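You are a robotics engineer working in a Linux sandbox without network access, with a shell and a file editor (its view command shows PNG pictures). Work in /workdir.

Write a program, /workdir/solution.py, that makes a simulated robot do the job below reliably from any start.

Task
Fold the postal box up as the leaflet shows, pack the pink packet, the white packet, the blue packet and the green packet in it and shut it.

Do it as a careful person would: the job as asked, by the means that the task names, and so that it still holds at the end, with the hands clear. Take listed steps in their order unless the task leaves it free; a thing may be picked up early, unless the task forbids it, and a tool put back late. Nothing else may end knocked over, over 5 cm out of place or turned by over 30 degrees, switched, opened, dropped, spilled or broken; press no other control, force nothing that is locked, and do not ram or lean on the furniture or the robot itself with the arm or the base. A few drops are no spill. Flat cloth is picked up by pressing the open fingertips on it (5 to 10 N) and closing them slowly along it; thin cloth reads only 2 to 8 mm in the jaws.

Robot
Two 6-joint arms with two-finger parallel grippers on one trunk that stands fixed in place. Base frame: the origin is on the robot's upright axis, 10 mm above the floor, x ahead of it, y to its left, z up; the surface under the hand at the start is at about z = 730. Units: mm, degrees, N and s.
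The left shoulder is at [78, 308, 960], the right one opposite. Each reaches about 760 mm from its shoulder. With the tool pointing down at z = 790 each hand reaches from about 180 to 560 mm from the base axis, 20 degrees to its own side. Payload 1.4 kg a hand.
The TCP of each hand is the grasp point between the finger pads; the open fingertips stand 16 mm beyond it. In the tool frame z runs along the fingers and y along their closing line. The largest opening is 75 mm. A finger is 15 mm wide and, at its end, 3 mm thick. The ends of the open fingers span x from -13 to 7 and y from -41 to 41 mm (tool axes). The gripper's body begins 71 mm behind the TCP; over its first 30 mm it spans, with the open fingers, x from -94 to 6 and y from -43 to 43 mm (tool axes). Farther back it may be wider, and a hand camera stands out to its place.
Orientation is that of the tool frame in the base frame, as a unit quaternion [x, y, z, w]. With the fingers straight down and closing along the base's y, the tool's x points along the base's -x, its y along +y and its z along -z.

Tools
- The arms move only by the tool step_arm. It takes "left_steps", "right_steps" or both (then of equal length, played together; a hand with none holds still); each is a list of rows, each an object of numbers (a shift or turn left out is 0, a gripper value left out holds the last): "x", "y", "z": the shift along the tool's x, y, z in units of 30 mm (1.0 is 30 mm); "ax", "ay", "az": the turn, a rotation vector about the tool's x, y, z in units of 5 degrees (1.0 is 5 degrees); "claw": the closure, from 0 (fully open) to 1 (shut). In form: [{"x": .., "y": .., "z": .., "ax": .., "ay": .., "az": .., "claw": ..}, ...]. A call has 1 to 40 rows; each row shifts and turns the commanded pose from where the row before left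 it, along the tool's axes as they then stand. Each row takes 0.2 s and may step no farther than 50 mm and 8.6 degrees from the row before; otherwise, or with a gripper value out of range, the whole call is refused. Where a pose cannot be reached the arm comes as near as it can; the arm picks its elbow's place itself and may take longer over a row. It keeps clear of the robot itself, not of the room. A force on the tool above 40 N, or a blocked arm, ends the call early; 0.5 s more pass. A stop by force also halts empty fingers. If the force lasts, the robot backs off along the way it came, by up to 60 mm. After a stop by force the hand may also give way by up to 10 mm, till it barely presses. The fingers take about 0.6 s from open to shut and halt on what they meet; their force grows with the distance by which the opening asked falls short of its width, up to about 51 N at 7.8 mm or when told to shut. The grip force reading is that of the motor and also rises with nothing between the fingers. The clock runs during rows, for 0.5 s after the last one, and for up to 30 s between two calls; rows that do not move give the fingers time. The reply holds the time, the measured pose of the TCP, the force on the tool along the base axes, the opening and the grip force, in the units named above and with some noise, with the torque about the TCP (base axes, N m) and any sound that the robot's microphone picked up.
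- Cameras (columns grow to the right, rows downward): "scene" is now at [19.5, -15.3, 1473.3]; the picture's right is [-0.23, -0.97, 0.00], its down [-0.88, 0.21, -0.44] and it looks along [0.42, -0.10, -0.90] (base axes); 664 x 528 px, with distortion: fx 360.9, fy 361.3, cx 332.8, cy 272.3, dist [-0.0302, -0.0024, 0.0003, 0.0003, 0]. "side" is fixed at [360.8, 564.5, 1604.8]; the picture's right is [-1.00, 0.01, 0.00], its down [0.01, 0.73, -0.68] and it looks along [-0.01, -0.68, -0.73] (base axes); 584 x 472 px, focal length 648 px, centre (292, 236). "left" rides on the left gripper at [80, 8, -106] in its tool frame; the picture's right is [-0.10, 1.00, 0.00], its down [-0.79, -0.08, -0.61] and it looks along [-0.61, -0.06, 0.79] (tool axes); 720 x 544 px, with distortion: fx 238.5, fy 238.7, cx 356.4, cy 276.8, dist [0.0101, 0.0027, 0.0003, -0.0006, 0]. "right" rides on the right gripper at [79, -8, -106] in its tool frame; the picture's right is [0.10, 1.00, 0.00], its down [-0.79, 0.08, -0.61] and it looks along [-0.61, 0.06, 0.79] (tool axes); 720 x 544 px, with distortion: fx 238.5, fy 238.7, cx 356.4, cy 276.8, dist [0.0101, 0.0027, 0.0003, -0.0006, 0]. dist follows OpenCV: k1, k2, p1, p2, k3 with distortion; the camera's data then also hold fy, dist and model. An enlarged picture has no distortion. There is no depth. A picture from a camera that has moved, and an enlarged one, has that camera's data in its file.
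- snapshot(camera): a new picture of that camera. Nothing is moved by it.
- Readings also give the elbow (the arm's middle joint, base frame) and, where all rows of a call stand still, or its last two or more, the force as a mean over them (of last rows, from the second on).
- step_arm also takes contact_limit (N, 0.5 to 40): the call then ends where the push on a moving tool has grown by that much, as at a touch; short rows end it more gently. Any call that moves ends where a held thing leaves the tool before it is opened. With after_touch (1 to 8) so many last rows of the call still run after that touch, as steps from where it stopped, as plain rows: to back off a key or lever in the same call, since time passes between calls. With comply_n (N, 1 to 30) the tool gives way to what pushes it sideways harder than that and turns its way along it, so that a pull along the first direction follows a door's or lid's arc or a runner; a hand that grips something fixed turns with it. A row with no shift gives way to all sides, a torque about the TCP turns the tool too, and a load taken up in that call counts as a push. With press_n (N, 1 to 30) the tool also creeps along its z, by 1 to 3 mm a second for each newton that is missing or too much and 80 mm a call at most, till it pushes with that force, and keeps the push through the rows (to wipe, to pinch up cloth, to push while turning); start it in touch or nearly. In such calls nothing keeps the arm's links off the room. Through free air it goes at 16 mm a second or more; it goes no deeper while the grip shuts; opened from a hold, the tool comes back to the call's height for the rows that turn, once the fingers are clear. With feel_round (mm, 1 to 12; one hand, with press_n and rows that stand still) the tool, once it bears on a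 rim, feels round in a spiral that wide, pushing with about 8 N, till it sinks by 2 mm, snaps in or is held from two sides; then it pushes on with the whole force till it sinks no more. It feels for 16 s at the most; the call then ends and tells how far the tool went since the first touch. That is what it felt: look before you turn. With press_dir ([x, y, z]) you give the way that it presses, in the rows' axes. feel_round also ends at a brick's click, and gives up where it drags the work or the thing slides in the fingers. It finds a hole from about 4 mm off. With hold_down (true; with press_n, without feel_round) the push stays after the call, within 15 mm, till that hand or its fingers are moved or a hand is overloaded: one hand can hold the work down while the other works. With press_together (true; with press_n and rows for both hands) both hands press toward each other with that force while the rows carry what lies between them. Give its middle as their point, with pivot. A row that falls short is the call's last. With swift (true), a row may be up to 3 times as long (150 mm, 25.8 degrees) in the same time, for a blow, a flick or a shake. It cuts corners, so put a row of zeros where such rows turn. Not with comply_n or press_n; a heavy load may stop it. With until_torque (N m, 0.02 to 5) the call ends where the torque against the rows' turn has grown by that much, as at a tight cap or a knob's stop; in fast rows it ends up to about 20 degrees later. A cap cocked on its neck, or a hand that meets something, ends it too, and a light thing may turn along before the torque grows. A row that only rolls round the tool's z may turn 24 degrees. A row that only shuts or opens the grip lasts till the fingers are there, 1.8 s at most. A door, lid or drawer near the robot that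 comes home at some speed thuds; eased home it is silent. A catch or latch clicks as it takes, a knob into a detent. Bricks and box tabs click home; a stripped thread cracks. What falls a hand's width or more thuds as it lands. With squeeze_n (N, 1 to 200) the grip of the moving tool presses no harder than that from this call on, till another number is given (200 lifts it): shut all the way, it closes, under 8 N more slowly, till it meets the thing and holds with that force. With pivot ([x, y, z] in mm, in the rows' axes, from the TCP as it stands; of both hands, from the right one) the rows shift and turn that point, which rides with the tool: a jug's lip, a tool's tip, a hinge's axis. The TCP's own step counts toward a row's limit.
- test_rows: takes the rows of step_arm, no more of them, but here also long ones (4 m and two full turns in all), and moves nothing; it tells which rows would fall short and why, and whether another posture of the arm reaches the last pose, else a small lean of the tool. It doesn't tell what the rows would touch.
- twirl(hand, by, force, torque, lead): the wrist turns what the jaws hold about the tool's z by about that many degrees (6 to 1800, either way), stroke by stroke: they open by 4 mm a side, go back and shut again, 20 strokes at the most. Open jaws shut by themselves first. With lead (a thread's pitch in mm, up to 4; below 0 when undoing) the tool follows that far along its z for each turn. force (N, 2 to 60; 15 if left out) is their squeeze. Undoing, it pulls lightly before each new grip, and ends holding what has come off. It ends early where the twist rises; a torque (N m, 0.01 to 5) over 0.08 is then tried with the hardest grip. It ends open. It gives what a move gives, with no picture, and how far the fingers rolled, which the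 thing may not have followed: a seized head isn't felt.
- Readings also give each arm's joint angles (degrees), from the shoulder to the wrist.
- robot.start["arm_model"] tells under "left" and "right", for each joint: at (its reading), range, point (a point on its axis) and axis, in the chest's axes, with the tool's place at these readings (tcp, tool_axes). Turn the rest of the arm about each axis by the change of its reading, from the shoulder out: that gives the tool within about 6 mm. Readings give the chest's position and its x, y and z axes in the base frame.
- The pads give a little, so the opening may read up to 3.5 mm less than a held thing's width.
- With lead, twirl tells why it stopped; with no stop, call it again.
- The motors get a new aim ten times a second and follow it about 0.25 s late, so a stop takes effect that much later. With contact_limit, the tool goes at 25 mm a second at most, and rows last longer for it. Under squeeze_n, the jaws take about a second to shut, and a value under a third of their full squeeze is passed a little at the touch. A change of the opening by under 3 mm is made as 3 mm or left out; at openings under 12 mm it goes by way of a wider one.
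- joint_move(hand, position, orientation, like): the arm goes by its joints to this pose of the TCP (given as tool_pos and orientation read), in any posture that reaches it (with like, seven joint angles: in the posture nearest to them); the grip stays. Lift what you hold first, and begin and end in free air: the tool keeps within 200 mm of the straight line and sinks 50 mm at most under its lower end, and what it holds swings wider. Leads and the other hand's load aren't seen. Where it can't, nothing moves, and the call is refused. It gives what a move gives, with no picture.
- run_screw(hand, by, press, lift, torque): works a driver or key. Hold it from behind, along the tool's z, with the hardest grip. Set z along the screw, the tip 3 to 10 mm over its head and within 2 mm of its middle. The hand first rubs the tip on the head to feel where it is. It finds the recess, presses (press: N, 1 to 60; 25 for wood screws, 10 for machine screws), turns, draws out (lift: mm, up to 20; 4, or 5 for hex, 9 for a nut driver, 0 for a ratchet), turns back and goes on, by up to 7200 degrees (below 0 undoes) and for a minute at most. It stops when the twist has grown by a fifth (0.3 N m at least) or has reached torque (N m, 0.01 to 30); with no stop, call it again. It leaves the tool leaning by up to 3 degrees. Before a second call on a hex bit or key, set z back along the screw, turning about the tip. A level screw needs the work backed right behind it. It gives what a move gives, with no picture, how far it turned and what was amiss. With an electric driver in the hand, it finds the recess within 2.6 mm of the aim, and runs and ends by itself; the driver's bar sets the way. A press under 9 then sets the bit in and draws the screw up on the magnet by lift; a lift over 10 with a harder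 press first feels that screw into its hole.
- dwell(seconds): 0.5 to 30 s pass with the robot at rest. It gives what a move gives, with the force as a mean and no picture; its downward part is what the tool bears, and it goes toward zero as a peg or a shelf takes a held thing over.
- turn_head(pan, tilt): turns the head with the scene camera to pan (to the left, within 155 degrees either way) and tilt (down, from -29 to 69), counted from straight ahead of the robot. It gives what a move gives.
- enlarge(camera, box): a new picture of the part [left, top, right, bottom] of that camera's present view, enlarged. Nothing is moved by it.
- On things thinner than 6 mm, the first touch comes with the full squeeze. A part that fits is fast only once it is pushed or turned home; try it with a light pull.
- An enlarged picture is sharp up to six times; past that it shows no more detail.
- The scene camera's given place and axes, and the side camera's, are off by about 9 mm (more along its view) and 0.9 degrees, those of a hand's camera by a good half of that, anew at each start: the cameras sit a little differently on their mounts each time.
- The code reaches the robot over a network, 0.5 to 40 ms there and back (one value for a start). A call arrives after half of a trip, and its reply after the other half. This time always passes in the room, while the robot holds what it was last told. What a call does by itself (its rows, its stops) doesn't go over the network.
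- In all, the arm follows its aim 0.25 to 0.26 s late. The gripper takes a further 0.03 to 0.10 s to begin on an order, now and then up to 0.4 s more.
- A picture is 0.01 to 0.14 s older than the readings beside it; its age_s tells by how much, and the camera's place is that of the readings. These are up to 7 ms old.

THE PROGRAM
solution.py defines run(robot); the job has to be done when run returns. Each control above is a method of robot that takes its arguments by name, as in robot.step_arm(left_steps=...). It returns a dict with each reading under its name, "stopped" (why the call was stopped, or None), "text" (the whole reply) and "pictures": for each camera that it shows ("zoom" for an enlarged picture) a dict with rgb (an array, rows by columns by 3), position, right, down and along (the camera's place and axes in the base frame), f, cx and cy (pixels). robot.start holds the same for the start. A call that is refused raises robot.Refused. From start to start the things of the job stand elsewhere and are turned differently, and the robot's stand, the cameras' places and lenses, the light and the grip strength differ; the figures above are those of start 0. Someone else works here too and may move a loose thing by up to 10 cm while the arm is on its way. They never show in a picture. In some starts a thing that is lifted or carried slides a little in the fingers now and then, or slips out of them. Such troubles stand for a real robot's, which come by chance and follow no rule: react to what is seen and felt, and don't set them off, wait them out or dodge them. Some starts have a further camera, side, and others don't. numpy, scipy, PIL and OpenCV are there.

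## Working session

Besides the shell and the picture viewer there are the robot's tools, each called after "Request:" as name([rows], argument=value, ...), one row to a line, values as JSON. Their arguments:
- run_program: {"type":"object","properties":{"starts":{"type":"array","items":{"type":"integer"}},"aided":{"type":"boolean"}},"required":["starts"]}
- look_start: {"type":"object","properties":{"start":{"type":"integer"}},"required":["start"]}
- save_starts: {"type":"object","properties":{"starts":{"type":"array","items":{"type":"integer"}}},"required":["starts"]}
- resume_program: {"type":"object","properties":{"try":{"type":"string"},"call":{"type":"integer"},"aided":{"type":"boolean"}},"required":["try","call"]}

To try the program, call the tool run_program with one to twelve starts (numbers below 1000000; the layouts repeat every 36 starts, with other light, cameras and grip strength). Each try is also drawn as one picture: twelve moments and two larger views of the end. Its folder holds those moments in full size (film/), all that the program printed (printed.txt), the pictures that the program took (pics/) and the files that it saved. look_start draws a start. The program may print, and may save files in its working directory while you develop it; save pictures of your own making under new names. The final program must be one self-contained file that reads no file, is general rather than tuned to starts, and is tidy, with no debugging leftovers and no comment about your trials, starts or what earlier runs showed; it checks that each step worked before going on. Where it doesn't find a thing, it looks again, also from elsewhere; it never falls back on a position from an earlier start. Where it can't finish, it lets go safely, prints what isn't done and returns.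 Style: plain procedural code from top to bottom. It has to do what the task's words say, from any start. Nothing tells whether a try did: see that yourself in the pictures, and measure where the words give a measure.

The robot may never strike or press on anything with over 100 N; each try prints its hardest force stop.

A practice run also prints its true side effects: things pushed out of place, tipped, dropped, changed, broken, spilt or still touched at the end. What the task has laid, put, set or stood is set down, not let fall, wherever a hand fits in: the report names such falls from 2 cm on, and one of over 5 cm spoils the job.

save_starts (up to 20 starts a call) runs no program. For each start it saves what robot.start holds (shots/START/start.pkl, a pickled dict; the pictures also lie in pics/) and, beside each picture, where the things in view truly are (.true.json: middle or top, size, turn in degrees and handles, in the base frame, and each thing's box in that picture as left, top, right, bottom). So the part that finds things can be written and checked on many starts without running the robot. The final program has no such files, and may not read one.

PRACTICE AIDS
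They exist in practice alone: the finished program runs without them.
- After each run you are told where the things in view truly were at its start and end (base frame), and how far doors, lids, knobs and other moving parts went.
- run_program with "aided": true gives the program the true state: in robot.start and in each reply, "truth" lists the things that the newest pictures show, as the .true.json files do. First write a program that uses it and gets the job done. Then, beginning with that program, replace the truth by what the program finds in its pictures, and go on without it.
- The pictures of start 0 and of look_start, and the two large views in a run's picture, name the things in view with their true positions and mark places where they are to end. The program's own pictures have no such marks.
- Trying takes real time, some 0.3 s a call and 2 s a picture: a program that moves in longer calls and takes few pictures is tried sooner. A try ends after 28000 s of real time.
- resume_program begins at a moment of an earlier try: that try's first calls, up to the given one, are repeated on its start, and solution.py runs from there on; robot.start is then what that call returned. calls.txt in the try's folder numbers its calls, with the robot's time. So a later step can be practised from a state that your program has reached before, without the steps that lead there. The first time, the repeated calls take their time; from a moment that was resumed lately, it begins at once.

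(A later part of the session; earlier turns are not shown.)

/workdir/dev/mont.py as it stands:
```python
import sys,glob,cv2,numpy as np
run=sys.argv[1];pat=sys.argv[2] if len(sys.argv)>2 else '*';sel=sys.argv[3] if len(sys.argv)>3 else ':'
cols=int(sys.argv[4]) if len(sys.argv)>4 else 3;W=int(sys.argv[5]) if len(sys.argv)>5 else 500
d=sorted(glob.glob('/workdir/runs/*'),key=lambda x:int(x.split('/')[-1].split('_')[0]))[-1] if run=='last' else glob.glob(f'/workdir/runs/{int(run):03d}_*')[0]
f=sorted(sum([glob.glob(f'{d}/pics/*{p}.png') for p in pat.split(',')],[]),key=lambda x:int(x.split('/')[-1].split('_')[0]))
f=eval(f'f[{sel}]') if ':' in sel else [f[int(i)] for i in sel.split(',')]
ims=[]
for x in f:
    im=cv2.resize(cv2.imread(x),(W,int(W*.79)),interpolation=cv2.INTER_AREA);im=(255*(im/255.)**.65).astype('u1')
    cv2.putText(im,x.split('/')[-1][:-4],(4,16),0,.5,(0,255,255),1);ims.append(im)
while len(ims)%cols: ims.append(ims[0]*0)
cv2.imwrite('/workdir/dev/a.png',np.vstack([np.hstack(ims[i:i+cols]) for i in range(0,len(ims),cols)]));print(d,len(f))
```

```bash
cd /workdir; dev/o; python3 dev/mont.py last right 0:8 4 450
```

```text
/workdir/runs/011_start25
[70] TEST 20 8 12 [-0.  1. -0.]
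[72]  right tip [ 26.8 129.8  10.8] want [ 29.8 121.5   7.9] dq [ 0.9 -0.6  0.1  1.1 -0.2  0.9] F [ 0.5 -0.2  2.7] 75.0 0.2
[73] down right tip [ 27.6 130.    3.1] want [ 29.7 121.5   0.9] dq [ 1.  -0.4  0.1  0.9  0.1  1. ] F [-3.5 -0.8  3.9] 75.0 0.0
[74] press right tip [ 26.  130.8   0.7] want [ 29.7 121.5   0.9] dq [ 0.6 -0.2  0.2  0.9 -1.1  0.9] F [-3.1 -0.6 12.9] 74.8 0.1
[75]  ([399.0, -1.0, 736.0], 61.0, 0) {}
[76] closed right tip [ 26.1 129.8   1.1] want [ 29.7 123.2   1.2] dq [ 0.5 -0.2  0.1  0.8 -0.7  0.8] F [-2.4 -0.4 11.7] 62.8 0.1
[77]  ([396.0, 1.0, 736.0], 62.0, 0) {}
[78] up right tip [ 25.9 127.1   3.6] want [ 29.8 124.7   5. ] dq [ 0.9 -0.1  0.2  0.6  1.9  0.8] F [-0.7  0.7 12.3] 60.7 5.0
[79]  ([396.0, 1.0, 736.0], 62.0, 0) {'right side': 4.7}
[80] up right tip [ 26.4 127.7   7.7] want [ 29.8 125.7   8.8] dq [ 0.9 -0.1  0.1  0.8  1.9  0.5] F [-4.2  0.2 11. ] 57.6 0.1
[81]  ([396.0, 1.0, 736.0], 62.0, 0) {}
[83] after ([396.0, 1.0, 736.0], 62.0, 0) {}
[84] TEST 20 14 20 [-0.  1. -0.]
[86]  right tip [ 26.8 128.8   9.8] want [ 29.8 121.5   7.9] dq [ 0.8 -0.4  0.   1.1 -0.1  0.8] F [ 0.7 -0.7  1.3] 74.6 0.0
[87] down right tip [ 28.3 129.1   4.3] want [ 29.7 121.5   0.9] dq [ 0.9 -0.6  0.1  0.8  0.   0.8] F [-1.1  0.3  1.8] 74.6 0.1
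[88] press right tip [ 24.8 130.8  -0.2] want [ 29.7 121.5   0.9] dq [ 0.6  0.  -0.   1.3 -1.2  1.1] F [-1.9 -1.  18.6] 74.4 0.0
[89]  ([396.0, 1.0, 736.0], 62.0, 0) {}
[90] closed right tip [ 23.5 131.7  -0. ] want [ 29.7 126.2   1.4] dq [ 0.3 -0.1  0.3  1.2 -0.6  0.7] F [ 1.5 -3.  15.1] 57.3 3.1
[91]  ([393.0, 3.0, 736.0], 62.0, 0) {}
[92] up right tip [ 23.6 129.3   1.6] want [ 29.8 127.7   4.7] dq [1.2 0.1 0.4 0.8 2.8 0.6] F [ 0.1  1.2 17.5] 55.6 7.0
[93]  ([393.0, 3.0, 736.0], 62.0, 0) {'right side': 4.3}
[94] up right tip [ 23.4 129.8   5.3] want [ 29.8 128.7   8.1] dq [ 1.2 -0.2  0.5  0.9  3.2  0.4] F [-4.   1.3 20.5] 52.4 9.7
[95]  ([393.0, 3.0, 736.0], 62.0, 0) {'right side': 13.0}
[97] after ([393.0, 3.0, 736.0], 62.0, 0) {}
[98] TEST 35 10 20 [-0.  1. -0.]
[100]  right tip [ 26.2 129.7  10. ] want [ 29.8 121.5   7.9] dq [ 1.1 -0.8  0.4  1.   0.4  0.8] F [ 0.9 -0.9  2.2] 75.0 0.0
[101] down right tip [ 27.  129.7   4.8] want [ 29.7 121.5   0.9] dq [ 1.1 -1.   0.3  1.3  0.3  0.7] F [-1.6 -0.6  3.2] 75.0 0.0
[102] TEXT right hand out of reach, approached as far as the arm can: row 3 (row 3: the arm would meet the robot's body; short by 10.0 mm and 2.0 degrees)
[102] STOPPED None
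[102] press right tip [ 22.  131.7   0.2] want [ 22.  131.7   0.2] dq [0. 0. 0. 0. 0. 0.] F [-1.5 -1.7 18.4] 75.0 0.1
[103]  ([393.0, 3.0, 736.0], 62.0, 0) {}
[104] TEXT right hand out of reach, approached as far as the arm can: row 1 (row 1: the arm would meet the robot's body; short by 41.0 mm and 7.0 degrees)
[104] STOPPED None
[104] closed right tip [ 21.9 131.7   0.2] want [ 21.9 131.7   0.2] dq [0. 0. 0. 0. 0. 0.] F [-1.8 -2.1 17.7] 75.0 0.1
[105]  ([393.0, 3.0, 736.0], 62.0, 0) {}
[106] TEXT right hand out of reach, approached as far as the arm can: row 1 (row 1: the arm would meet the robot's body; short by 40.0 mm and 7.0 degrees)
[106] STOPPED None
[106] up right tip [ 21.9 129.7   0.1] want [ 21.9 129.7   0.1] dq [0. 0. 0. 0. 0. 0.] F [-1.7 -1.  17.8] 60.7 3.8
[107]  ([391.0, 5.0, 736.0], 63.0, 0) {}
[108] TEXT right hand out of reach, approached as far as the arm can: row 1 (row 1: the arm would meet the robot's body; short by 37.0 mm and 7.0 degrees)
[108] STOPPED None
[108] up right tip [ 21.9 130.5   0.3] want [ 21.9 130.5   0.3] dq [0. 0. 0. 0. 0. 0.] F [-1.3 -1.4 17.1] 58.8 5.9
[109]  ([391.0, 5.0, 736.0], 63.0, 0) {}
[111] after ([379.0, -15.0, 736.0], 65.0, 0) {}
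/workdir/runs/011_start25 8
```

View /workdir/dev/a.png

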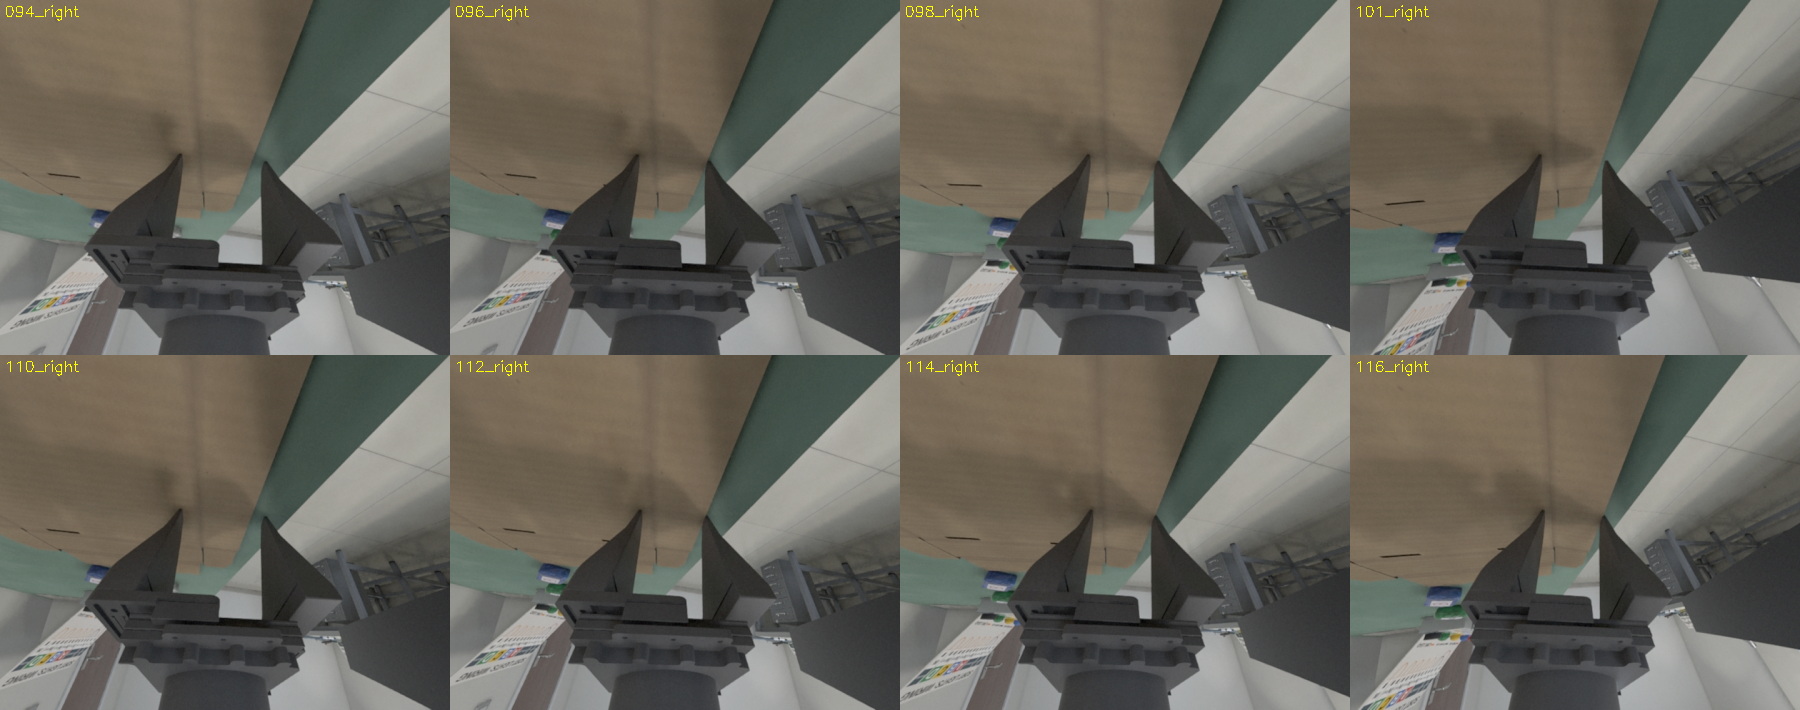

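```bash
cd /workdir && ls -la . src dev runs && wc -l src/* && cat src/a_geometry.py src/b_box.py
```

```text
.:
total 36
drwxr-xr-x  8 agent agent 4096 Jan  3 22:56 .
drwxr-xr-x 22 root  root  4096 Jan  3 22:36 ..
drwxr-xr-x  2 agent agent 4096 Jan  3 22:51 dev
drwxr-xr-x  2 agent agent 4096 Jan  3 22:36 pics
drwxr-xr-x 11 agent agent 4096 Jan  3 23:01 runs
drwxr-xr-x 38 agent agent 4096 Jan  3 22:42 shots
-rw-r--r--  1 agent agent 1190 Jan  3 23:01 solution.py
drwxr-xr-x  2 agent agent 4096 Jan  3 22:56 src
drwxr-xr-x  3 agent agent 4096 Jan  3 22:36 start0

dev:
total 17112
drwxr-xr-x 2 agent agent    4096 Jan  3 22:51 .
drwxr-xr-x 8 agent agent    4096 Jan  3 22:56 ..
-rw-r--r-- 1 agent agent 1511386 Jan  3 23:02 a.png
-rw-r--r-- 1 agent agent 2321893 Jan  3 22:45 b.png
-rw-r--r-- 1 agent agent    2719 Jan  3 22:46 base0.py
-rw-r--r-- 1 agent agent  513686 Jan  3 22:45 c.png
-rw-r--r-- 1 agent agent  556016 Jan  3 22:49 cal25.pkl
-rw-r--r-- 1 agent agent  469670 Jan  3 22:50 cal25b.pkl
-rw-r--r-- 1 agent agent    3466 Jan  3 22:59 harness.py
-rw-r--r-- 1 agent agent    1110 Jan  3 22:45 hinges.py
-rw-r--r-- 1 agent agent     804 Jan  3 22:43 kin0.py
-rw-r--r-- 1 agent agent 4804596 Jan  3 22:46 m0.png
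-rw-r--r-- 1 agent agent 3956209 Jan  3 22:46 m1.png
-rw-r--r-- 1 agent agent 3321802 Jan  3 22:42 m2.png
-rw-r--r-- 1 agent agent     969 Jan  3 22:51 mont.py
-rwxr-xr-x 1 agent agent      73 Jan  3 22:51 o
-rw-r--r-- 1 agent agent    1960 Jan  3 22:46 ortho.py
-rw-r--r-- 1 agent agent     660 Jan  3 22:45 rect.py
-rw-r--r-- 1 agent agent     908 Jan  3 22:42 summ.py
-rw-r--r-- 1 agent agent    1601 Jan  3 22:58 t.py
-rw-r--r-- 1 agent agent    1974 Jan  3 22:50 t2.py
-rw-r--r-- 1 agent agent    1476 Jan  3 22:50 t3.py
-rw-r--r-- 1 agent agent    3942 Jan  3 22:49 vis0.py

runs:
total 44
drwxr-xr-x 11 agent agent 4096 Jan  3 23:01 .
drwxr-xr-x  8 agent agent 4096 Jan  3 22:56 ..
drwxr-xr-x  4 agent agent 4096 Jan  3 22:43 003_start20
drwxr-xr-x  4 agent agent 4096 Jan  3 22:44 004_start20
drwxr-xr-x  4 agent agent 4096 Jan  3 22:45 005_start20
drwxr-xr-x  4 agent agent 4096 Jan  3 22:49 006_start25
drwxr-xr-x  4 agent agent 4096 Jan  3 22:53 007_start25
drwxr-xr-x  4 agent agent 4096 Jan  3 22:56 008_start25
drwxr-xr-x  4 agent agent 4096 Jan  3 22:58 009_start25
drwxr-xr-x  4 agent agent 4096 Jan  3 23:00 010_start25
drwxr-xr-x  4 agent agent 4096 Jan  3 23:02 011_start25

src:
total 36
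drwxr-xr-x 2 agent agent 4096 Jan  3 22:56 .
drwxr-xr-x 8 agent agent 4096 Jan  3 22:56 ..
-rw-r--r-- 1 agent agent 5922 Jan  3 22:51 a_geometry.py
-rw-r--r-- 1 agent agent 3559 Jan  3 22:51 b_box.py
-rw-r--r-- 1 agent agent 5013 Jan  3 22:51 c_camera.py
-rw-r--r-- 1 agent agent 4139 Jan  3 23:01 d_move.py
  167 src/a_geometry.py
   78 src/b_box.py
  102 src/c_camera.py
   97 src/d_move.py
  444 total
import cv2
import numpy as np
from scipy.optimize import least_squares
from scipy.spatial.transform import Rotation

inv = np.linalg.inv
norm = np.linalg.norm

# What the program knows at present: readings, calibration, the box and its surroundings.
S = {}


# ---------------------------------------------------------------- rigid transforms

def turn(axis, degrees):
    """4x4 turn(s) about coordinate axis 0, 1 or 2."""
    a = np.radians(degrees)
    m = np.tile(np.eye(4), np.shape(a) + (1, 1))
    i, j = (axis + 1) % 3, (axis + 2) % 3
    m[..., i, i] = m[..., j, j] = np.cos(a)
    m[..., j, i] = np.sin(a)
    m[..., i, j] = -np.sin(a)
    return m


def shift(*xyz):
    """4x4 shift(s), from three numbers or an array of vectors."""
    v = np.asarray(xyz if len(xyz) == 3 else xyz[0], float)
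    m = np.tile(np.eye(4), v.shape[:-1] + (1, 1))
    m[..., :3, 3] = v
    return m


def motion(x):
    """4x4 from a shift and a rotation vector in degrees."""
    m = shift(x[:3])
    m[:3, :3] = cv2.Rodrigues(np.radians(np.asarray(x[3:6], float)))[0]
    return m


def unmotion(m):
    return np.r_[m[:3, 3], np.degrees(Rotation.from_matrix(m[:3, :3]).as_rotvec())]


def carry(m, points):
    return np.asarray(points, float) @ m[:3, :3].T + m[:3, 3]


def unit(v):
    v = np.asarray(v, float)
    return v / (norm(v, axis=-1, keepdims=True) + 1e-9)


def flat_pose(x, y, yaw):
    return shift(x, y, 0) @ turn(2, yaw)


def flat_numbers(m):
    return np.array([m[0, 3], m[1, 3], np.degrees(np.arctan2(m[1, 0], m[0, 0]))])


def between(a, b, step, turn_step=6.0):
    """Poses along the straight line from a (left out) to b."""
    spin = unmotion(inv(a) @ b)[3:]
    way = b[:3, 3] - a[:3, 3]
    n = int(max(norm(way) / step, norm(spin) / turn_step)) + 1
    return [shift(way * k / n) @ a @ motion(np.r_[0, 0, 0, spin * k / n]) for k in range(1, n + 1)]


# ---------------------------------------------------------------- the arms

SIDE = {"left": 1, "right": -1}
OTHER = {"left": "right", "right": "left"}
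JOINT_LOW = np.array([-148, -88, 2, -88, 2, -118.0])
JOINT_HIGH = np.array([173, 118, 175, 88, 178, 118.0])
TOOL = shift(166.3, 0, -44) @ turn(1, 90)
TIP = shift(0, 0, 16)


def arm_frames(hand, q):
    """Frames of the six links and of the TCP, counted from the arm's foot."""
    s = SIDE[hand]
    q = np.asarray(q, float)
    frames = [turn(2, -s * q[..., 0])]
    for link in (shift(20, 0, 0) @ turn(1, q[..., 1]),
                 shift(0, 0, 264) @ turn(1, q[..., 2] - 90),
                 shift(245, 0, 60) @ turn(1, q[..., 3]),
                 shift(74, 0, 0) @ turn(2, s * (q[..., 4] - 90)),
                 turn(0, -s * q[..., 5]), TOOL):
        frames.append(frames[-1] @ link)
    return frames


def arm_joints(hand, tcp):
    """Joint angles for TCP pose(s) counted from the arm's foot; NaN where out of reach."""
    s = SIDE[hand]
    wrist = tcp @ inv(TOOL)
    x, y, z = np.moveaxis(wrist[..., :3, 3], -1, 0)
    swing = np.degrees(np.arctan2(y, x))
    m = turn(2, -swing) @ wrist
    yaw = np.arcsin(np.clip(m[..., 1, 0], -1, 1))
    pitch = np.arctan2(-m[..., 2, 0], m[..., 0, 0])
    roll = np.arctan2(-m[..., 1, 2], m[..., 1, 1])
    out = np.hypot(x, y) - 20 - 74 * np.cos(pitch)
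    up = z + 74 * np.sin(pitch)
    fore = np.hypot(245, 60)
    c = (out ** 2 + up ** 2 - 264 ** 2 - fore ** 2) / (2 * 264 * fore)
    bend = np.arccos(np.where(np.abs(c) < 1, c, np.nan))
    shoulder = np.degrees(np.arctan2(out, up) - np.arctan2(fore * np.sin(bend), 264 + fore * c))
    elbow = np.degrees(bend + np.arctan2(60, 245))
    return np.stack([-s * swing, shoulder, elbow, np.degrees(pitch) - shoulder - elbow + 90,
                     90 + s * np.degrees(yaw), -s * np.degrees(roll)], -1)


def foot(hand):
    return shift(60, 300 * SIDE[hand], 960)


def weight_torques(hand, q):
    """Rough torque (N m) of the arm's own weight on each joint."""
    f = arm_frames(hand, q)
    masses = [(1, 1.3, (0, 0, 132)), (2, 1.0, (122, 0, 30)), (3, 0.45, (74, 0, 0)),
              (4, 0.35, (10, 0, 0)), (5, 0.6, (75, 0, -10))]
    torques = np.zeros(np.shape(q))
    for link, mass, centre in masses:
        at = f[link] @ np.r_[centre, 1]
        for j in range(1, min(link, 4) + 1):
            axis = f[j][..., :3, 1] if j < 4 else SIDE[hand] * f[j][..., :3, 2]
            lever = at[..., :3] - f[j][..., :3, 3]
            torques[..., j] += 0.00981 * mass * (axis[..., 1] * lever[..., 0] - axis[..., 0] * lever[..., 1])
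    return torques


# An arm's calibration: its foot (6), joint offsets (6), sag per N m (6), camera mount (6).
CAL_MEAN = np.r_[np.zeros(12), 0, 0.05, 0.04, 0.35, 0.9, 0, np.zeros(6)]
CAL_SPREAD = np.r_[12, 12, 15, 1, 1, 1.5, 0.01, 1, 1, 2.5, 2.5, 3,
                   0.001, 0.02, 0.03, 0.2, 0.5, 0.001, 3, 3, 6, 0.4, 0.4, 0.4]


def true_foot(hand, cal):
    return shift(0, 0, -S["table_z"]) @ foot(hand) @ motion(cal[:6])


def true_frames(hand, q, cal=None):
    """Link and TCP frames in the table frame, for joint readings q."""
    cal = S["cal"][hand] if cal is None else cal
    base = true_foot(hand, cal)
    return [base @ f for f in arm_frames(hand, q + cal[6:12] + cal[12:18] * weight_torques(hand, q))]


def tip_pose(hand, q=None):
    """Pose of the point midway between the fingertips, in the table frame."""
    return true_frames(hand, S["q"][hand] if q is None else q)[-1] @ TIP


def tip_joints(hand, tip):
    """Joint readings at which the fingertips truly have the given pose(s)."""
    cal = S["cal"][hand]
    q = arm_joints(hand, inv(true_foot(hand, cal)) @ np.asarray(tip) @ inv(TIP)) - cal[6:12]
    return q - cal[12:18] * weight_torques(hand, q)


def joint_room(q):
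    """Degrees left to the nearest joint limit (a stretched elbow counts as one)."""
    low = JOINT_LOW + [0, 0, 20, 0, 15, 0]
    high = JOINT_HIGH - [0, 0, 0, 0, 15, 0]
    return np.nan_to_num(np.minimum(q - low, high - q), nan=-99).min(-1)
# ---------------------------------------------------------------- the box

# Box frame: origin under the middle of the floor, x to the front wall, y to the right side, z up.
CARD = 3.0


def mirrored(half):
    return half + [(x, -y) for x, y in half[::-1]]


def list_panels():
    """name: (parent, point on the crease, way from the crease outward, outline in the flat blank)."""
    panels = {
        "floor": (None, None, None, mirrored([(91.6, 106.5), (-91.6, 106.5)])),
        "front": ("floor", (91.6, 0), (1, 0), mirrored([(139.6, 108), (91.6, 108)])),
        "top": ("front", (139.6, 0), (1, 0), mirrored([(146.4, 103.6), (139.6, 104)])),
        "inner": ("top", (146.4, 0), (1, 0), mirrored([(192.6, 41.5), (195.5, 43), (195.5, 75), (192.6, 76.5),
                                                       (192.6, 100.8), (146.4, 103.6)])),
        "back": ("floor", (-91.6, 0), (-1, 0), mirrored([(-91.6, 106.5), (-139.6, 106.5)])),
        "lid": ("back", (-139.6, 0), (-1, 0), mirrored([(-139.6, 102.5), (-312.5, 102.5)])),
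        "flap": ("lid", (-312.5, 0), (-1, 0), mirrored([(-312.5, 97.4), (-352.3, 85.4)])),
    }
    for s, name in ((1, "right "), (-1, "left ")):
        for part, parent, crease, way, outline in (
                ("side", "floor", (0, 106.5), (0, 1),
                 [(88.2, 106.5), (88.2, 154.5), (-88.2, 154.5), (-88.2, 106.5)]),
                ("front ear", name + "side", (88.2, 131), (1, 0),
                 [(88.2, 110), (148.2, 110), (148.2, 142.5), (128.4, 152.5), (88.2, 152.5)]),
                ("back ear", name + "side", (-88.2, 131), (-1, 0),
                 [(-88.2, 152.5), (-123.4, 152.5), (-143.5, 142.5), (-143.5, 110), (-88.2, 110)]),
                ("wing", "lid", (-226, 102.1), (0, 1),
                 [(-145, 102.5), (-146.8, 109.3), (-155.7, 121.3), (-170.7, 132.2), (-189.5, 142),
                  (-290.3, 142), (-305.8, 102.5)])):
            panels[name + part] = (parent, (crease[0], s * crease[1]), (way[0], s * way[1]),
                                   [(x, s * y) for x, y in outline][::s])
    return panels


PANELS = list_panels()


def crease_turn(name, degrees):
    _, (x, y), (dx, dy), _ = PANELS[name]
    spin = turn(0, dy * np.asarray(degrees)) if dy else turn(1, -dx * np.asarray(degrees))
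    return shift(x, y, CARD / 2) @ spin @ shift(-x, -y, -CARD / 2)


def panel_poses(box, folds):
    """For each panel, the transform from the flat blank to where the panel now is."""
    poses = {"floor": box}
    for name, (parent, _, _, _) in PANELS.items():
        if parent:
            poses[name] = poses[parent] @ crease_turn(name, folds.get(name, 0.0))
    return poses


def in_blank(point):
    return any(cv2.pointPolygonTest(np.float32(p[3]), (float(point[0]), float(point[1])), False) >= 0
               for p in PANELS.values())


def list_rim():
    """Points along the flat blank's outer rim, with their outward normals."""
    points, normals = [], []
    for _, _, _, outline in PANELS.values():
        corners = np.array(outline, float)
        for a, b in zip(corners, np.roll(corners, -1, 0)):
            length, way = norm(b - a), unit(b - a)
            out = np.array([way[1], -way[0]])
            for t in np.linspace(3, length - 3, int(length / 4)) if length > 9 else []:
                p = a + way * t
                if not any(in_blank(p + out * d) for d in (1, 4, 8)):
                    points.append([*p, CARD])
                    normals.append([*out, 0])
    return np.array(points), np.array(normals)


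RIM, RIM_OUT = list_rim()
```

```bash
cd /workdir && cat src/c_camera.py src/d_move.py dev/harness.py solution.py
```

```text
# ---------------------------------------------------------------- pictures

def stated_pose(picture):
    """The camera's pose in the base frame, as the robot states it."""
    m = shift(picture["position"])
    axes = np.array([picture["right"], picture["down"], picture["along"]]).T
    m[:3, :3] = Rotation.from_matrix(axes).as_matrix()
    return m


def to_pixels(picture, points):
    """Pixels of points that are given in the camera's frame."""
    z = np.maximum(points[..., 2], 1)
    x, y = points[..., 0] / z, points[..., 1] / z
    if picture.get("dist") is not None:
        k1, k2, p1, p2, k3 = picture["dist"]
        r = np.minimum(x * x + y * y, 4)
        g = 1 + k1 * r + k2 * r * r + k3 * r ** 3
        x, y = (x * g + 2 * p1 * x * y + p2 * (r + 2 * x * x), y * g + p1 * (r + 2 * y * y) + 2 * p2 * x * y)
    return np.stack([picture["cx"] + picture["f"] * x, picture["cy"] + picture.get("fy", picture["f"]) * y], -1) - 0.5


def sample(image, pixels):
    """Image values at pixel positions of any shape; zero outside the image."""
    xy = np.clip(pixels, -1e4, 1e4).astype(np.float32)
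    grid = xy.reshape(-1, xy.shape[-2], 2)
    values = cv2.remap(image, grid[..., 0], grid[..., 1], cv2.INTER_LINEAR)
    return values.reshape(xy.shape[:-1] + image.shape[2:])


def colour_maps(picture):
    """How much card each pixel holds, and masks of card and of table."""
    rgb = cv2.GaussianBlur(picture["rgb"].astype(np.float32), (0, 0), 0.8) + 2
    red = np.log(rgb[..., 0] / rgb[..., 1])
    yellow = np.log(rgb[..., 1] / rgb[..., 2])
    table = (red < -0.17) & (rgb[..., 1] > 20)
    card = (red > 0.1) & (yellow > 0.15) & (rgb[..., 0] > 25)
    table_red = np.exp(np.median(red[table])) if table.any() else 0.7
    return rgb[..., 0] - table_red * rgb[..., 1], card.astype(np.float32), table.astype(np.float32)


def trace_rim(picture, maps, view, reach):
    """Where card meets table, near where view (blank to camera) puts the flat blank's rim."""
    amount, card, table = maps
    points = carry(view, RIM)
    at = to_pixels(picture, points)
    along = to_pixels(picture, carry(view, RIM + np.cross([0, 0, 1], RIM_OUT))) - at
    out = unit(along[:, ::-1] * [1, -1])
    out *= np.sign(((to_pixels(picture, carry(view, RIM + RIM_OUT)) - at) * out).sum(1))[:, None]
    thick = np.maximum(((to_pixels(picture, carry(view, RIM - [0, 0, CARD])) - at) * out).sum(1), 0)
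    steps = np.arange(-reach, reach + 0.1, 0.5)
    n = out[:, None]
    line = at[:, None] + steps[:, None] * n
    drop = sample(amount, line - 0.75 * n) - sample(amount, line + 0.75 * n)
    fits = (sample(card, line - 2.5 * n) > 0.9) & (sample(table, line + (3 + thick[:, None, None]) * n) > 0.9)
    score = drop * fits * (1 - 0.5 * np.abs(steps) / reach)
    i = np.arange(len(at))
    j = np.clip(score.argmax(1), 1, len(steps) - 2)
    for _ in range(2):
        j = np.clip(j + (drop[i, j + 1] > drop[i, j]) - (drop[i, j - 1] > drop[i, j]).astype(int), 1, len(steps) - 2)
    peak = (drop[i, j + 1] - drop[i, j - 1]) / (2 * drop[i, j] - drop[i, j + 1] - drop[i, j - 1] + 1e-6)
    found = at + (steps[j] + 0.25 * np.clip(peak, -1, 1))[:, None] * out
    good = (score[i, j] > 1.5) & (points[:, 2] > 20)
    return RIM[good], found[good], out[good]


def rim_errors(picture, view, traced):
    points, found, out = traced
    return ((to_pixels(picture, carry(view, points)) - found) * out).sum(1)


def fit_rim(picture, view, reaches=(40, 30, 20, 12, 8, 5, 4)):
    """Refine view (blank to camera); also gives the rim points that agree with it."""
    maps = colour_maps(picture)
    for reach in reaches:
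        traced = trace_rim(picture, maps, view, reach)
        fit = least_squares(lambda x: np.r_[rim_errors(picture, motion(x) @ view, traced), x * reach / 40],
                            np.zeros(6), loss="cauchy", f_scale=reach / 8, max_nfev=15)
        view = motion(fit.x) @ view
    agree = np.abs(rim_errors(picture, view, traced)) < 0.7
    return view, tuple(part[agree] for part in traced)


def hand_camera(hand, q, cal=None):
    """True pose of a hand's camera in the table frame."""
    cal = S["cal"][hand] if cal is None else cal
    return true_frames(hand, q, cal)[-1] @ S["mount"][hand] @ motion(cal[18:24])


def fit_arm(hand, sights):
    """Calibrate an arm from (joint readings, picture, traced rim, box pose) of several views."""
    qs = np.array([sight[0] for sight in sights])

    def errors(x):
        cameras = inv(hand_camera(hand, qs + np.c_[x[24:] * 0.12, np.zeros((len(qs), 5))],
                                  CAL_MEAN + CAL_SPREAD * x[:24]))
        return np.concatenate([rim_errors(picture, camera @ box, traced) / 0.6
                               for camera, (_, picture, traced, box) in zip(cameras, sights)] + [x])

    fit = least_squares(errors, np.r_[(S["cal"][hand] - CAL_MEAN) / CAL_SPREAD, np.zeros(len(qs))], method="lm")
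    S["cal"][hand] = CAL_MEAN + CAL_SPREAD * fit.x[:24]
    return 0.6 * np.sqrt(np.mean(fit.fun[:-len(fit.x)] ** 2))
# ---------------------------------------------------------------- moving

def read_tcp(reply, hand):
    m = shift(reply[hand + "_tool_pos"])
    m[:3, :3] = Rotation.from_quat(reply[hand + "_orientation"]).as_matrix()
    return m


def take_readings(reply):
    """Note joint angles (sharpened by the finer position reading) and openings."""
    S["reply"] = reply
    for hand in SIDE:
        q = np.delete(reply[hand + "_joint angles"], 2)
        places = (foot(hand) @ arm_frames(hand, q + np.vstack([np.zeros(6), 0.01 * np.eye(6)]))[-1])[:, :3, 3]
        slope = (places[1:] - places[0]).T / 0.01
        miss = reply[hand + "_tool_pos"] - places[0]
        S["q"][hand] = q + slope.T @ np.linalg.solve(slope @ slope.T + 2 * np.eye(3), miss)
        S["width"][hand] = reply[hand + "_width"]


def step_row(a, b):
    x = unmotion(inv(a) @ b) / [30, 30, 30, 5, 5, 5]
    return dict(zip(("x", "y", "z", "ax", "ay", "az"), map(float, x)))


def play(paths, jaws=None, **options):
    """Send each hand along its list of joint aims, one row each. False if the call was stopped."""
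    rows = {}
    for hand, path in paths.items():
        poses = [S["aim"][hand]]
        for tcp in foot(hand) @ arm_frames(hand, path)[-1]:
            poses += between(poses[-1], tcp, 45, 8)
        rows[hand] = [step_row(a, b) for a, b in zip(poses, poses[1:])]
        S["aim"][hand] = poses[-1]
        if jaws is not None:
            widths = np.interp(np.linspace(0, 1, len(poses))[1:], np.linspace(0, 1, np.size(jaws)), np.ravel(jaws))
            for row, width in zip(rows[hand], widths):
                row["claw"] = float(np.clip(1 - width / 75, 0, 1))
    count = max(map(len, rows.values()))
    for first in range(0, count, 40):
        steps = {hand + "_steps": (r + [{}] * (count - len(r)))[first:first + 40] for hand, r in rows.items()}
        reply = S["robot"].step_arm(**steps, **options)
        take_readings(reply)
        if reply["stopped"] or "out of reach" in reply["text"]:
            log("STOPPED", reply["stopped"])
            for hand in rows:
                S["aim"][hand] = read_tcp(reply, hand)
            return False
    return True


def aimed_joints(hand):
    return arm_joints(hand, inv(foot(hand)) @ S["aim"][hand])


def aimed_tip(hand):
    return tip_pose(hand, aimed_joints(hand))


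# The joints are springs with friction: N m per degree, and degrees that each trails its aim.
STIFFNESS = np.array([1.4, 1.4, 1.4, 0.175, 0.175, 0.175])
TRAIL = np.array([0.25, 0.8, 0.7, 0.45, 0.5, 0.45])


def force_lead(hand, q, force, finger=0.0):
    """How far the aims must lead joint angles q for the fingertips to push with force."""
    places = tip_pose(hand, q[:, None] + np.vstack([np.zeros(6), 0.01 * np.eye(6)]))[..., :3, :] @ [0, finger, 0, 1]
    levers = (places[:, 1:] - places[:, :1]) / np.radians(0.01) / 1000
    return (levers * np.reshape(force, (-1, 1, 3))).sum(-1) / STIFFNESS


def follow(hand, path, force=(0, 0, 0), finger=0.0, **options):
    """Take the joints along path, making up for friction, with the fingertips pushing with force."""
    path = np.asarray(path)
    change = np.diff(np.vstack([S["want"][hand], path]), axis=0)
    change[0] = path[0] - S["q"][hand]
    aims = path + TRAIL * np.tanh(change / 0.08) + force_lead(hand, path, force, finger)
    S["want"][hand] = path[-1]
    done = play({hand: np.clip(aims, JOINT_LOW + 0.5, JOINT_HIGH - 0.5)}, **options)
    if not done:
        S["want"][hand] = S["q"][hand]
    return done


def slide(hand, tips, step=10.0, force=(0, 0, 0), **options):
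    """Take the fingertips in straight lines through the given poses, step mm a row."""
    poses = [tip_pose(hand, S["want"][hand])]
    for tip in np.reshape(tips, (-1, 4, 4)):
        poses += between(poses[-1], tip, step, min(6.0, step))
    path = tip_joints(hand, poses[1:])
    path = path[np.isfinite(path).all(1)]
    return len(path) > 0 and follow(hand, path, force, **options)


def set_jaws(hand, width, **options):
    row = {"claw": float(np.clip(1 - width / 75, 0, 1))}
    take_readings(S["robot"].step_arm(**{hand + "_steps": [row, {}]}, **options))
# dev harness: loads src/*.py into one namespace, logs calls, checkpoints state
import glob,pickle,os,sys,time,copy
import numpy as np
np.set_printoptions(precision=1,suppress=True,linewidth=200)
for _f in sorted(glob.glob('/workdir/src/[a-z]_*.py')): exec(compile(open(_f).read(),_f,'exec'))
_out=[None]
def log(*a):
    a=[round(float(x),1) if isinstance(x,(float,np.floating)) else x for x in a]
    if _out[0]: print(f"[{S['robot'].n}]",*a,file=_out[0],flush=True)
    else: print(*a)
class Log:
    def __init__(s,robot,n=0):
        s.r=robot;s.start=robot.start;s.Refused=robot.Refused;s.n=n;s.truth=robot.start.get('truth')
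        s.f=open('log.pkl','wb');pickle.dump((n,'start',{},robot.start),s.f)
    def __getattr__(s,n):
        def f(**k):
            s.n+=1
            r=getattr(s.r,n)(**k);pickle.dump((s.n,n,k,r),s.f);s.f.flush();s.truth=r.get('truth')
            for l in r['text'].split('\n'):
                if 'sound' in l or 'click' in l or 'heard' in l or 'short' in l: log('TEXT',l)
            return r
        return f
def readlog(p):
    out=[]
    with open(rundir(p)+'/log.pkl','rb') as f:
        while True:
            try: out.append(pickle.load(f))
            except EOFError: return out
def rundir(p): return glob.glob(f'/workdir/runs/{int(p):03d}_*')[0]
def checkpoint(name):
    pickle.dump((S['robot'].n,{k:v for k,v in S.items() if k!='robot'}),open(f'ck_{name}.pkl','wb'));log('CHECKPOINT',name)
def load(run,name):
    n,st=pickle.load(open(f'{rundir(run)}/ck_{name}.pkl','rb'));S.update(st);return n
def begin(robot,run=None,name=None):
    _out[0]=open('o.txt','w')
    n=load(run,name) if run else 0
    S['robot']=Log(robot,n)
    return S['robot']
NAMES={'front wall':'front','wall top':'top','inner wall':'inner','back wall':'back','lid flap':'flap','left lid wing':'left wing','right lid wing':'right wing'}
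def truefolds(things):
    return {NAMES.get(t['name'][11:],t['name'][11:]):t['now'] for t in things if 'now' in t and t['name'].startswith('postal box')}
def truebox(things):
    t=[t for t in things if t['name']=='postal box']
    return (t[0]['centre'],t[0]['yaw']-90,t[0]['tilt']) if t else None
def zoom(at,half=110):
    pic=S['scene_picture'];x,y=to_pixels(pic,carry(inv(S['scene']),at)).astype(int).tolist()
    return S['robot'].enlarge(camera='scene',box=[x-half,y-int(half*.79),x+half,y+int(half*.79)])
def tell(msg='',cam=None):
    r=S['robot'].snapshot(camera=cam) if cam else zoom(carry(S['box'],[-30,0,40]),130)
    log(msg,truebox(r['truth']),{k:v for k,v in truefolds(r['truth']).items() if abs(v)>.6})
    return r
DOWN=turn(1,180)
def ori(heading,lean,side=0,roll=0):
    # box frame; fingers lean toward heading by lean; roll 0: camera side faces heading
    return turn(2,heading)@turn(1,-lean)@turn(0,side)@turn(0,180)@turn(2,roll)
def at(p,R): return S['box']@shift(np.array(p,float))@R
def here(h): return (inv(S['box'])@tip_pose(h))[:3,3]
def jm(h,q):
    if np.shape(q)==(4,4): q=tip_joints(h,q)
    assert joint_room(q)>-8,q
    a=S['want'][h];n=int(np.abs(q-a).max()/6)+1
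    follow(h,np.linspace(a,q,n+1)[1:])
def st(h,m=''): log(m,h,'tip',here(h),'want',(inv(S['box'])@tip_pose(h,S['want'][h]))[:3,3],'dq',S['q'][h]-S['want'][h],'F',S['box'][:3,:3].T@S['reply'][h+'_ft_force'],S['width'][h],S['reply'][h+'_finger_force'])
PARK=np.array([-45,10,80,80,90,0.])
def bf(*f): return S['box'][:3,:3]@f
def sync(r):
    c,yaw,_=truebox(r['truth']);S['box']=flat_pose(c[0],c[1],yaw)
exec(open('/workdir/dev/harness.py').read())
def run(robot):
    robot=begin(robot,7,'cal');S['want']=dict(S['q'])
    h='right';S['aim'][h]=read_tcp(S['reply'],h)
    def flatten(r):
        sync(r)
        if truefolds(r['truth'])['right side']>1:
            R=ori(0,25,0,180)
            slide(h,at((30,105,60),R));slide(h,at((30,110,3),R),5,(0,0,-8));slide(h,at((30,110,60),R));sync(tell('flattened'))
    for lean,close,press in ((20,8,12),(20,14,20),(35,10,20)):
        set_jaws(h,75)
        R=ori(0,lean,0,180) # tool y = +v
        log('TEST',lean,close,press,R[:3,1])
        def P(vb,w,phi,z=3): return S['box']@shift(30,vb,z)@turn(0,phi)@shift(0,w/2,0)@R
        vb=84
        jm(h,P(vb,75,-3,50));slide(h,P(vb,75,-3,10));st(h);slide(h,P(vb,75,-3),2);st(h,'down')
        slide(h,P(vb,75,-3),2,(0,0,-press),finger=-30);st(h,'press');tell(cam=h)
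        w=70.5-close
        slide(h,P(154.5-w,w,-3),2,(0,0,-press),finger=-w/2+3,jaws=[75,w]);st(h,'closed');tell(cam=h)
        for phi in (4,12):
            w-=3
            slide(h,P(154.5-w,w,phi),1.5,(0,0,-press),finger=-w/2,jaws=[w+3,w]);st(h,'up');tell(cam=h)
        slide(h,P(90,75,0,60),jaws=75);flatten(tell('after'))
```

```bash
cd /workdir && cat runs/007_start25/solution.py; cat dev/o; cat dev/mont.py; ls start0/pics; ls shots/25 shots/25/pics
```

```text
exec(open('/workdir/dev/harness.py').read())
DOWN=turn(1,180)
def run(robot):
    robot=begin(robot);r=robot.start
    S.update(q={},width={},aim={h:read_tcp(r,h) for h in SIDE},cal={h:CAL_MEAN.copy() for h in SIDE})
    take_readings(r)
    S['mount']={h:inv(read_tcp(r,h))@stated_pose(r['pictures'][h]) for h in SIDE}
    c,yaw,_=truebox(r['truth']);S['table_z']=c[2]-1.5;S['box']=B=flat_pose(c[0],c[1],yaw)
    park=np.array([-45,10,80,80,90,0.])
    def jm(h,q):
        a=aimed_joints(h);n=int(np.abs(q-a).max()/6)+1
        play({h:np.linspace(a,q,n+1)[1:]})
    for h in SIDE: jm(h,park);set_jaws(h,0)
    robot.turn_head(pan=0,tilt=62)
    pic=S['scene_picture']=robot.snapshot(camera='scene')['pictures']['scene']
    view,tr=fit_rim(pic,inv(shift(0,0,-S['table_z'])@stated_pose(pic))@B);S['scene']=B@inv(view)
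    pic=zoom(carry(B,[-80,0,0]),160)['pictures']['zoom']
    view,tr=fit_rim(pic,view,(6,4,3));S['scene']=B@inv(view)
    rng=np.random.default_rng(1);c=B[:3,3]
    for h in SIDE:
        s=SIDE[h];sights=[]
        while len(sights)<10:
            az=np.degrees(np.arctan2(c[1]-300*s,c[0]-60))
            R=turn(2,az)@turn(1,rng.uniform(-50,25))@turn(0,rng.uniform(-40,40))@turn(2,rng.uniform(-100,100))@DOWN
            d=carry(R,[-.3,0,.95])
            if d[2]>-.6: continue
            p=c+[rng.uniform(-120,120),rng.uniform(-150,150),0]-d*rng.uniform(200,330)-carry(R,[80,0,-122])
            q=tip_joints(h,shift(p)@R)
            if joint_room(q)<5 or p[2]<60 or p[0]<260: continue
            if tip_pose(h,np.linspace(aimed_joints(h),q,20))[:,2,3].min()<40: continue
            jm(h,q);take_readings(robot.dwell(seconds=.5))
            pic=robot.snapshot(camera=h)['pictures'][h]
            C=hand_camera(h,S['q'][h])
            view,tr=fit_rim(pic,inv(C)@B)
            sights.append((S['q'][h],pic,tr,B))
            t=tip_pose(h)
            log(h,len(tr[0]),(B@inv(view)@inv(C)@t)[:3,3]-t[:3,3],round(fit_arm(h,sights),3)*100)
        log(S['cal'][h].round(2).tolist())
        jm(h,park)
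    checkpoint('cal')
    # press test on the table and on the card
    h='left'
    for tilt in (0,):
        T=B@shift(0,30,12)@inv(turn(2,yaw))@turn(2,-40)@turn(1,-20)@DOWN
        slide(h,[shift(0,0,100)@T,T],30);log(settle(h,T))
        for dz in (3,6,9,12,15,18,24,30,36,36,36,24,12,0):
            slide(h,shift(0,0,-dz)@T)
            log(dz,(inv(B)@tip_pose(h))[:3,3],S['q'][h]-aimed_joints(h),S['reply'][h+'_ft_force'],len(robot.truth))
#!/bin/bash
d=$(ls -dv /workdir/runs/* | tail -1); echo $d; cat $d/o.txt
import sys,glob,cv2,numpy as np
run=sys.argv[1];pat=sys.argv[2] if len(sys.argv)>2 else '*';sel=sys.argv[3] if len(sys.argv)>3 else ':'
cols=int(sys.argv[4]) if len(sys.argv)>4 else 3;W=int(sys.argv[5]) if len(sys.argv)>5 else 500
d=sorted(glob.glob('/workdir/runs/*'),key=lambda x:int(x.split('/')[-1].split('_')[0]))[-1] if run=='last' else glob.glob(f'/workdir/runs/{int(run):03d}_*')[0]
f=sorted(sum([glob.glob(f'{d}/pics/*{p}.png') for p in pat.split(',')],[]),key=lambda x:int(x.split('/')[-1].split('_')[0]))
f=eval(f'f[{sel}]') if ':' in sel else [f[int(i)] for i in sel.split(',')]
ims=[]
for x in f:
    im=cv2.resize(cv2.imread(x),(W,int(W*.79)),interpolation=cv2.INTER_AREA);im=(255*(im/255.)**.65).astype('u1')
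    cv2.putText(im,x.split('/')[-1][:-4],(4,16),0,.5,(0,255,255),1);ims.append(im)
while len(ims)%cols: ims.append(ims[0]*0)
cv2.imwrite('/workdir/dev/a.png',np.vstack([np.hstack(ims[i:i+cols]) for i in range(0,len(ims),cols)]));print(d,len(f))
000_left.json
000_left.png
000_right.json
000_right.png
000_scene.json
000_scene.png
000_side.json
000_side.png
shots/25:
pics
start.pkl

shots/25/pics:
000_left.json
000_left.png
000_left.true.json
000_right.json
000_right.png
000_right.true.json
000_scene.json
000_scene.png
000_scene.true.json
000_side.json
000_side.png
000_side.true.json
```

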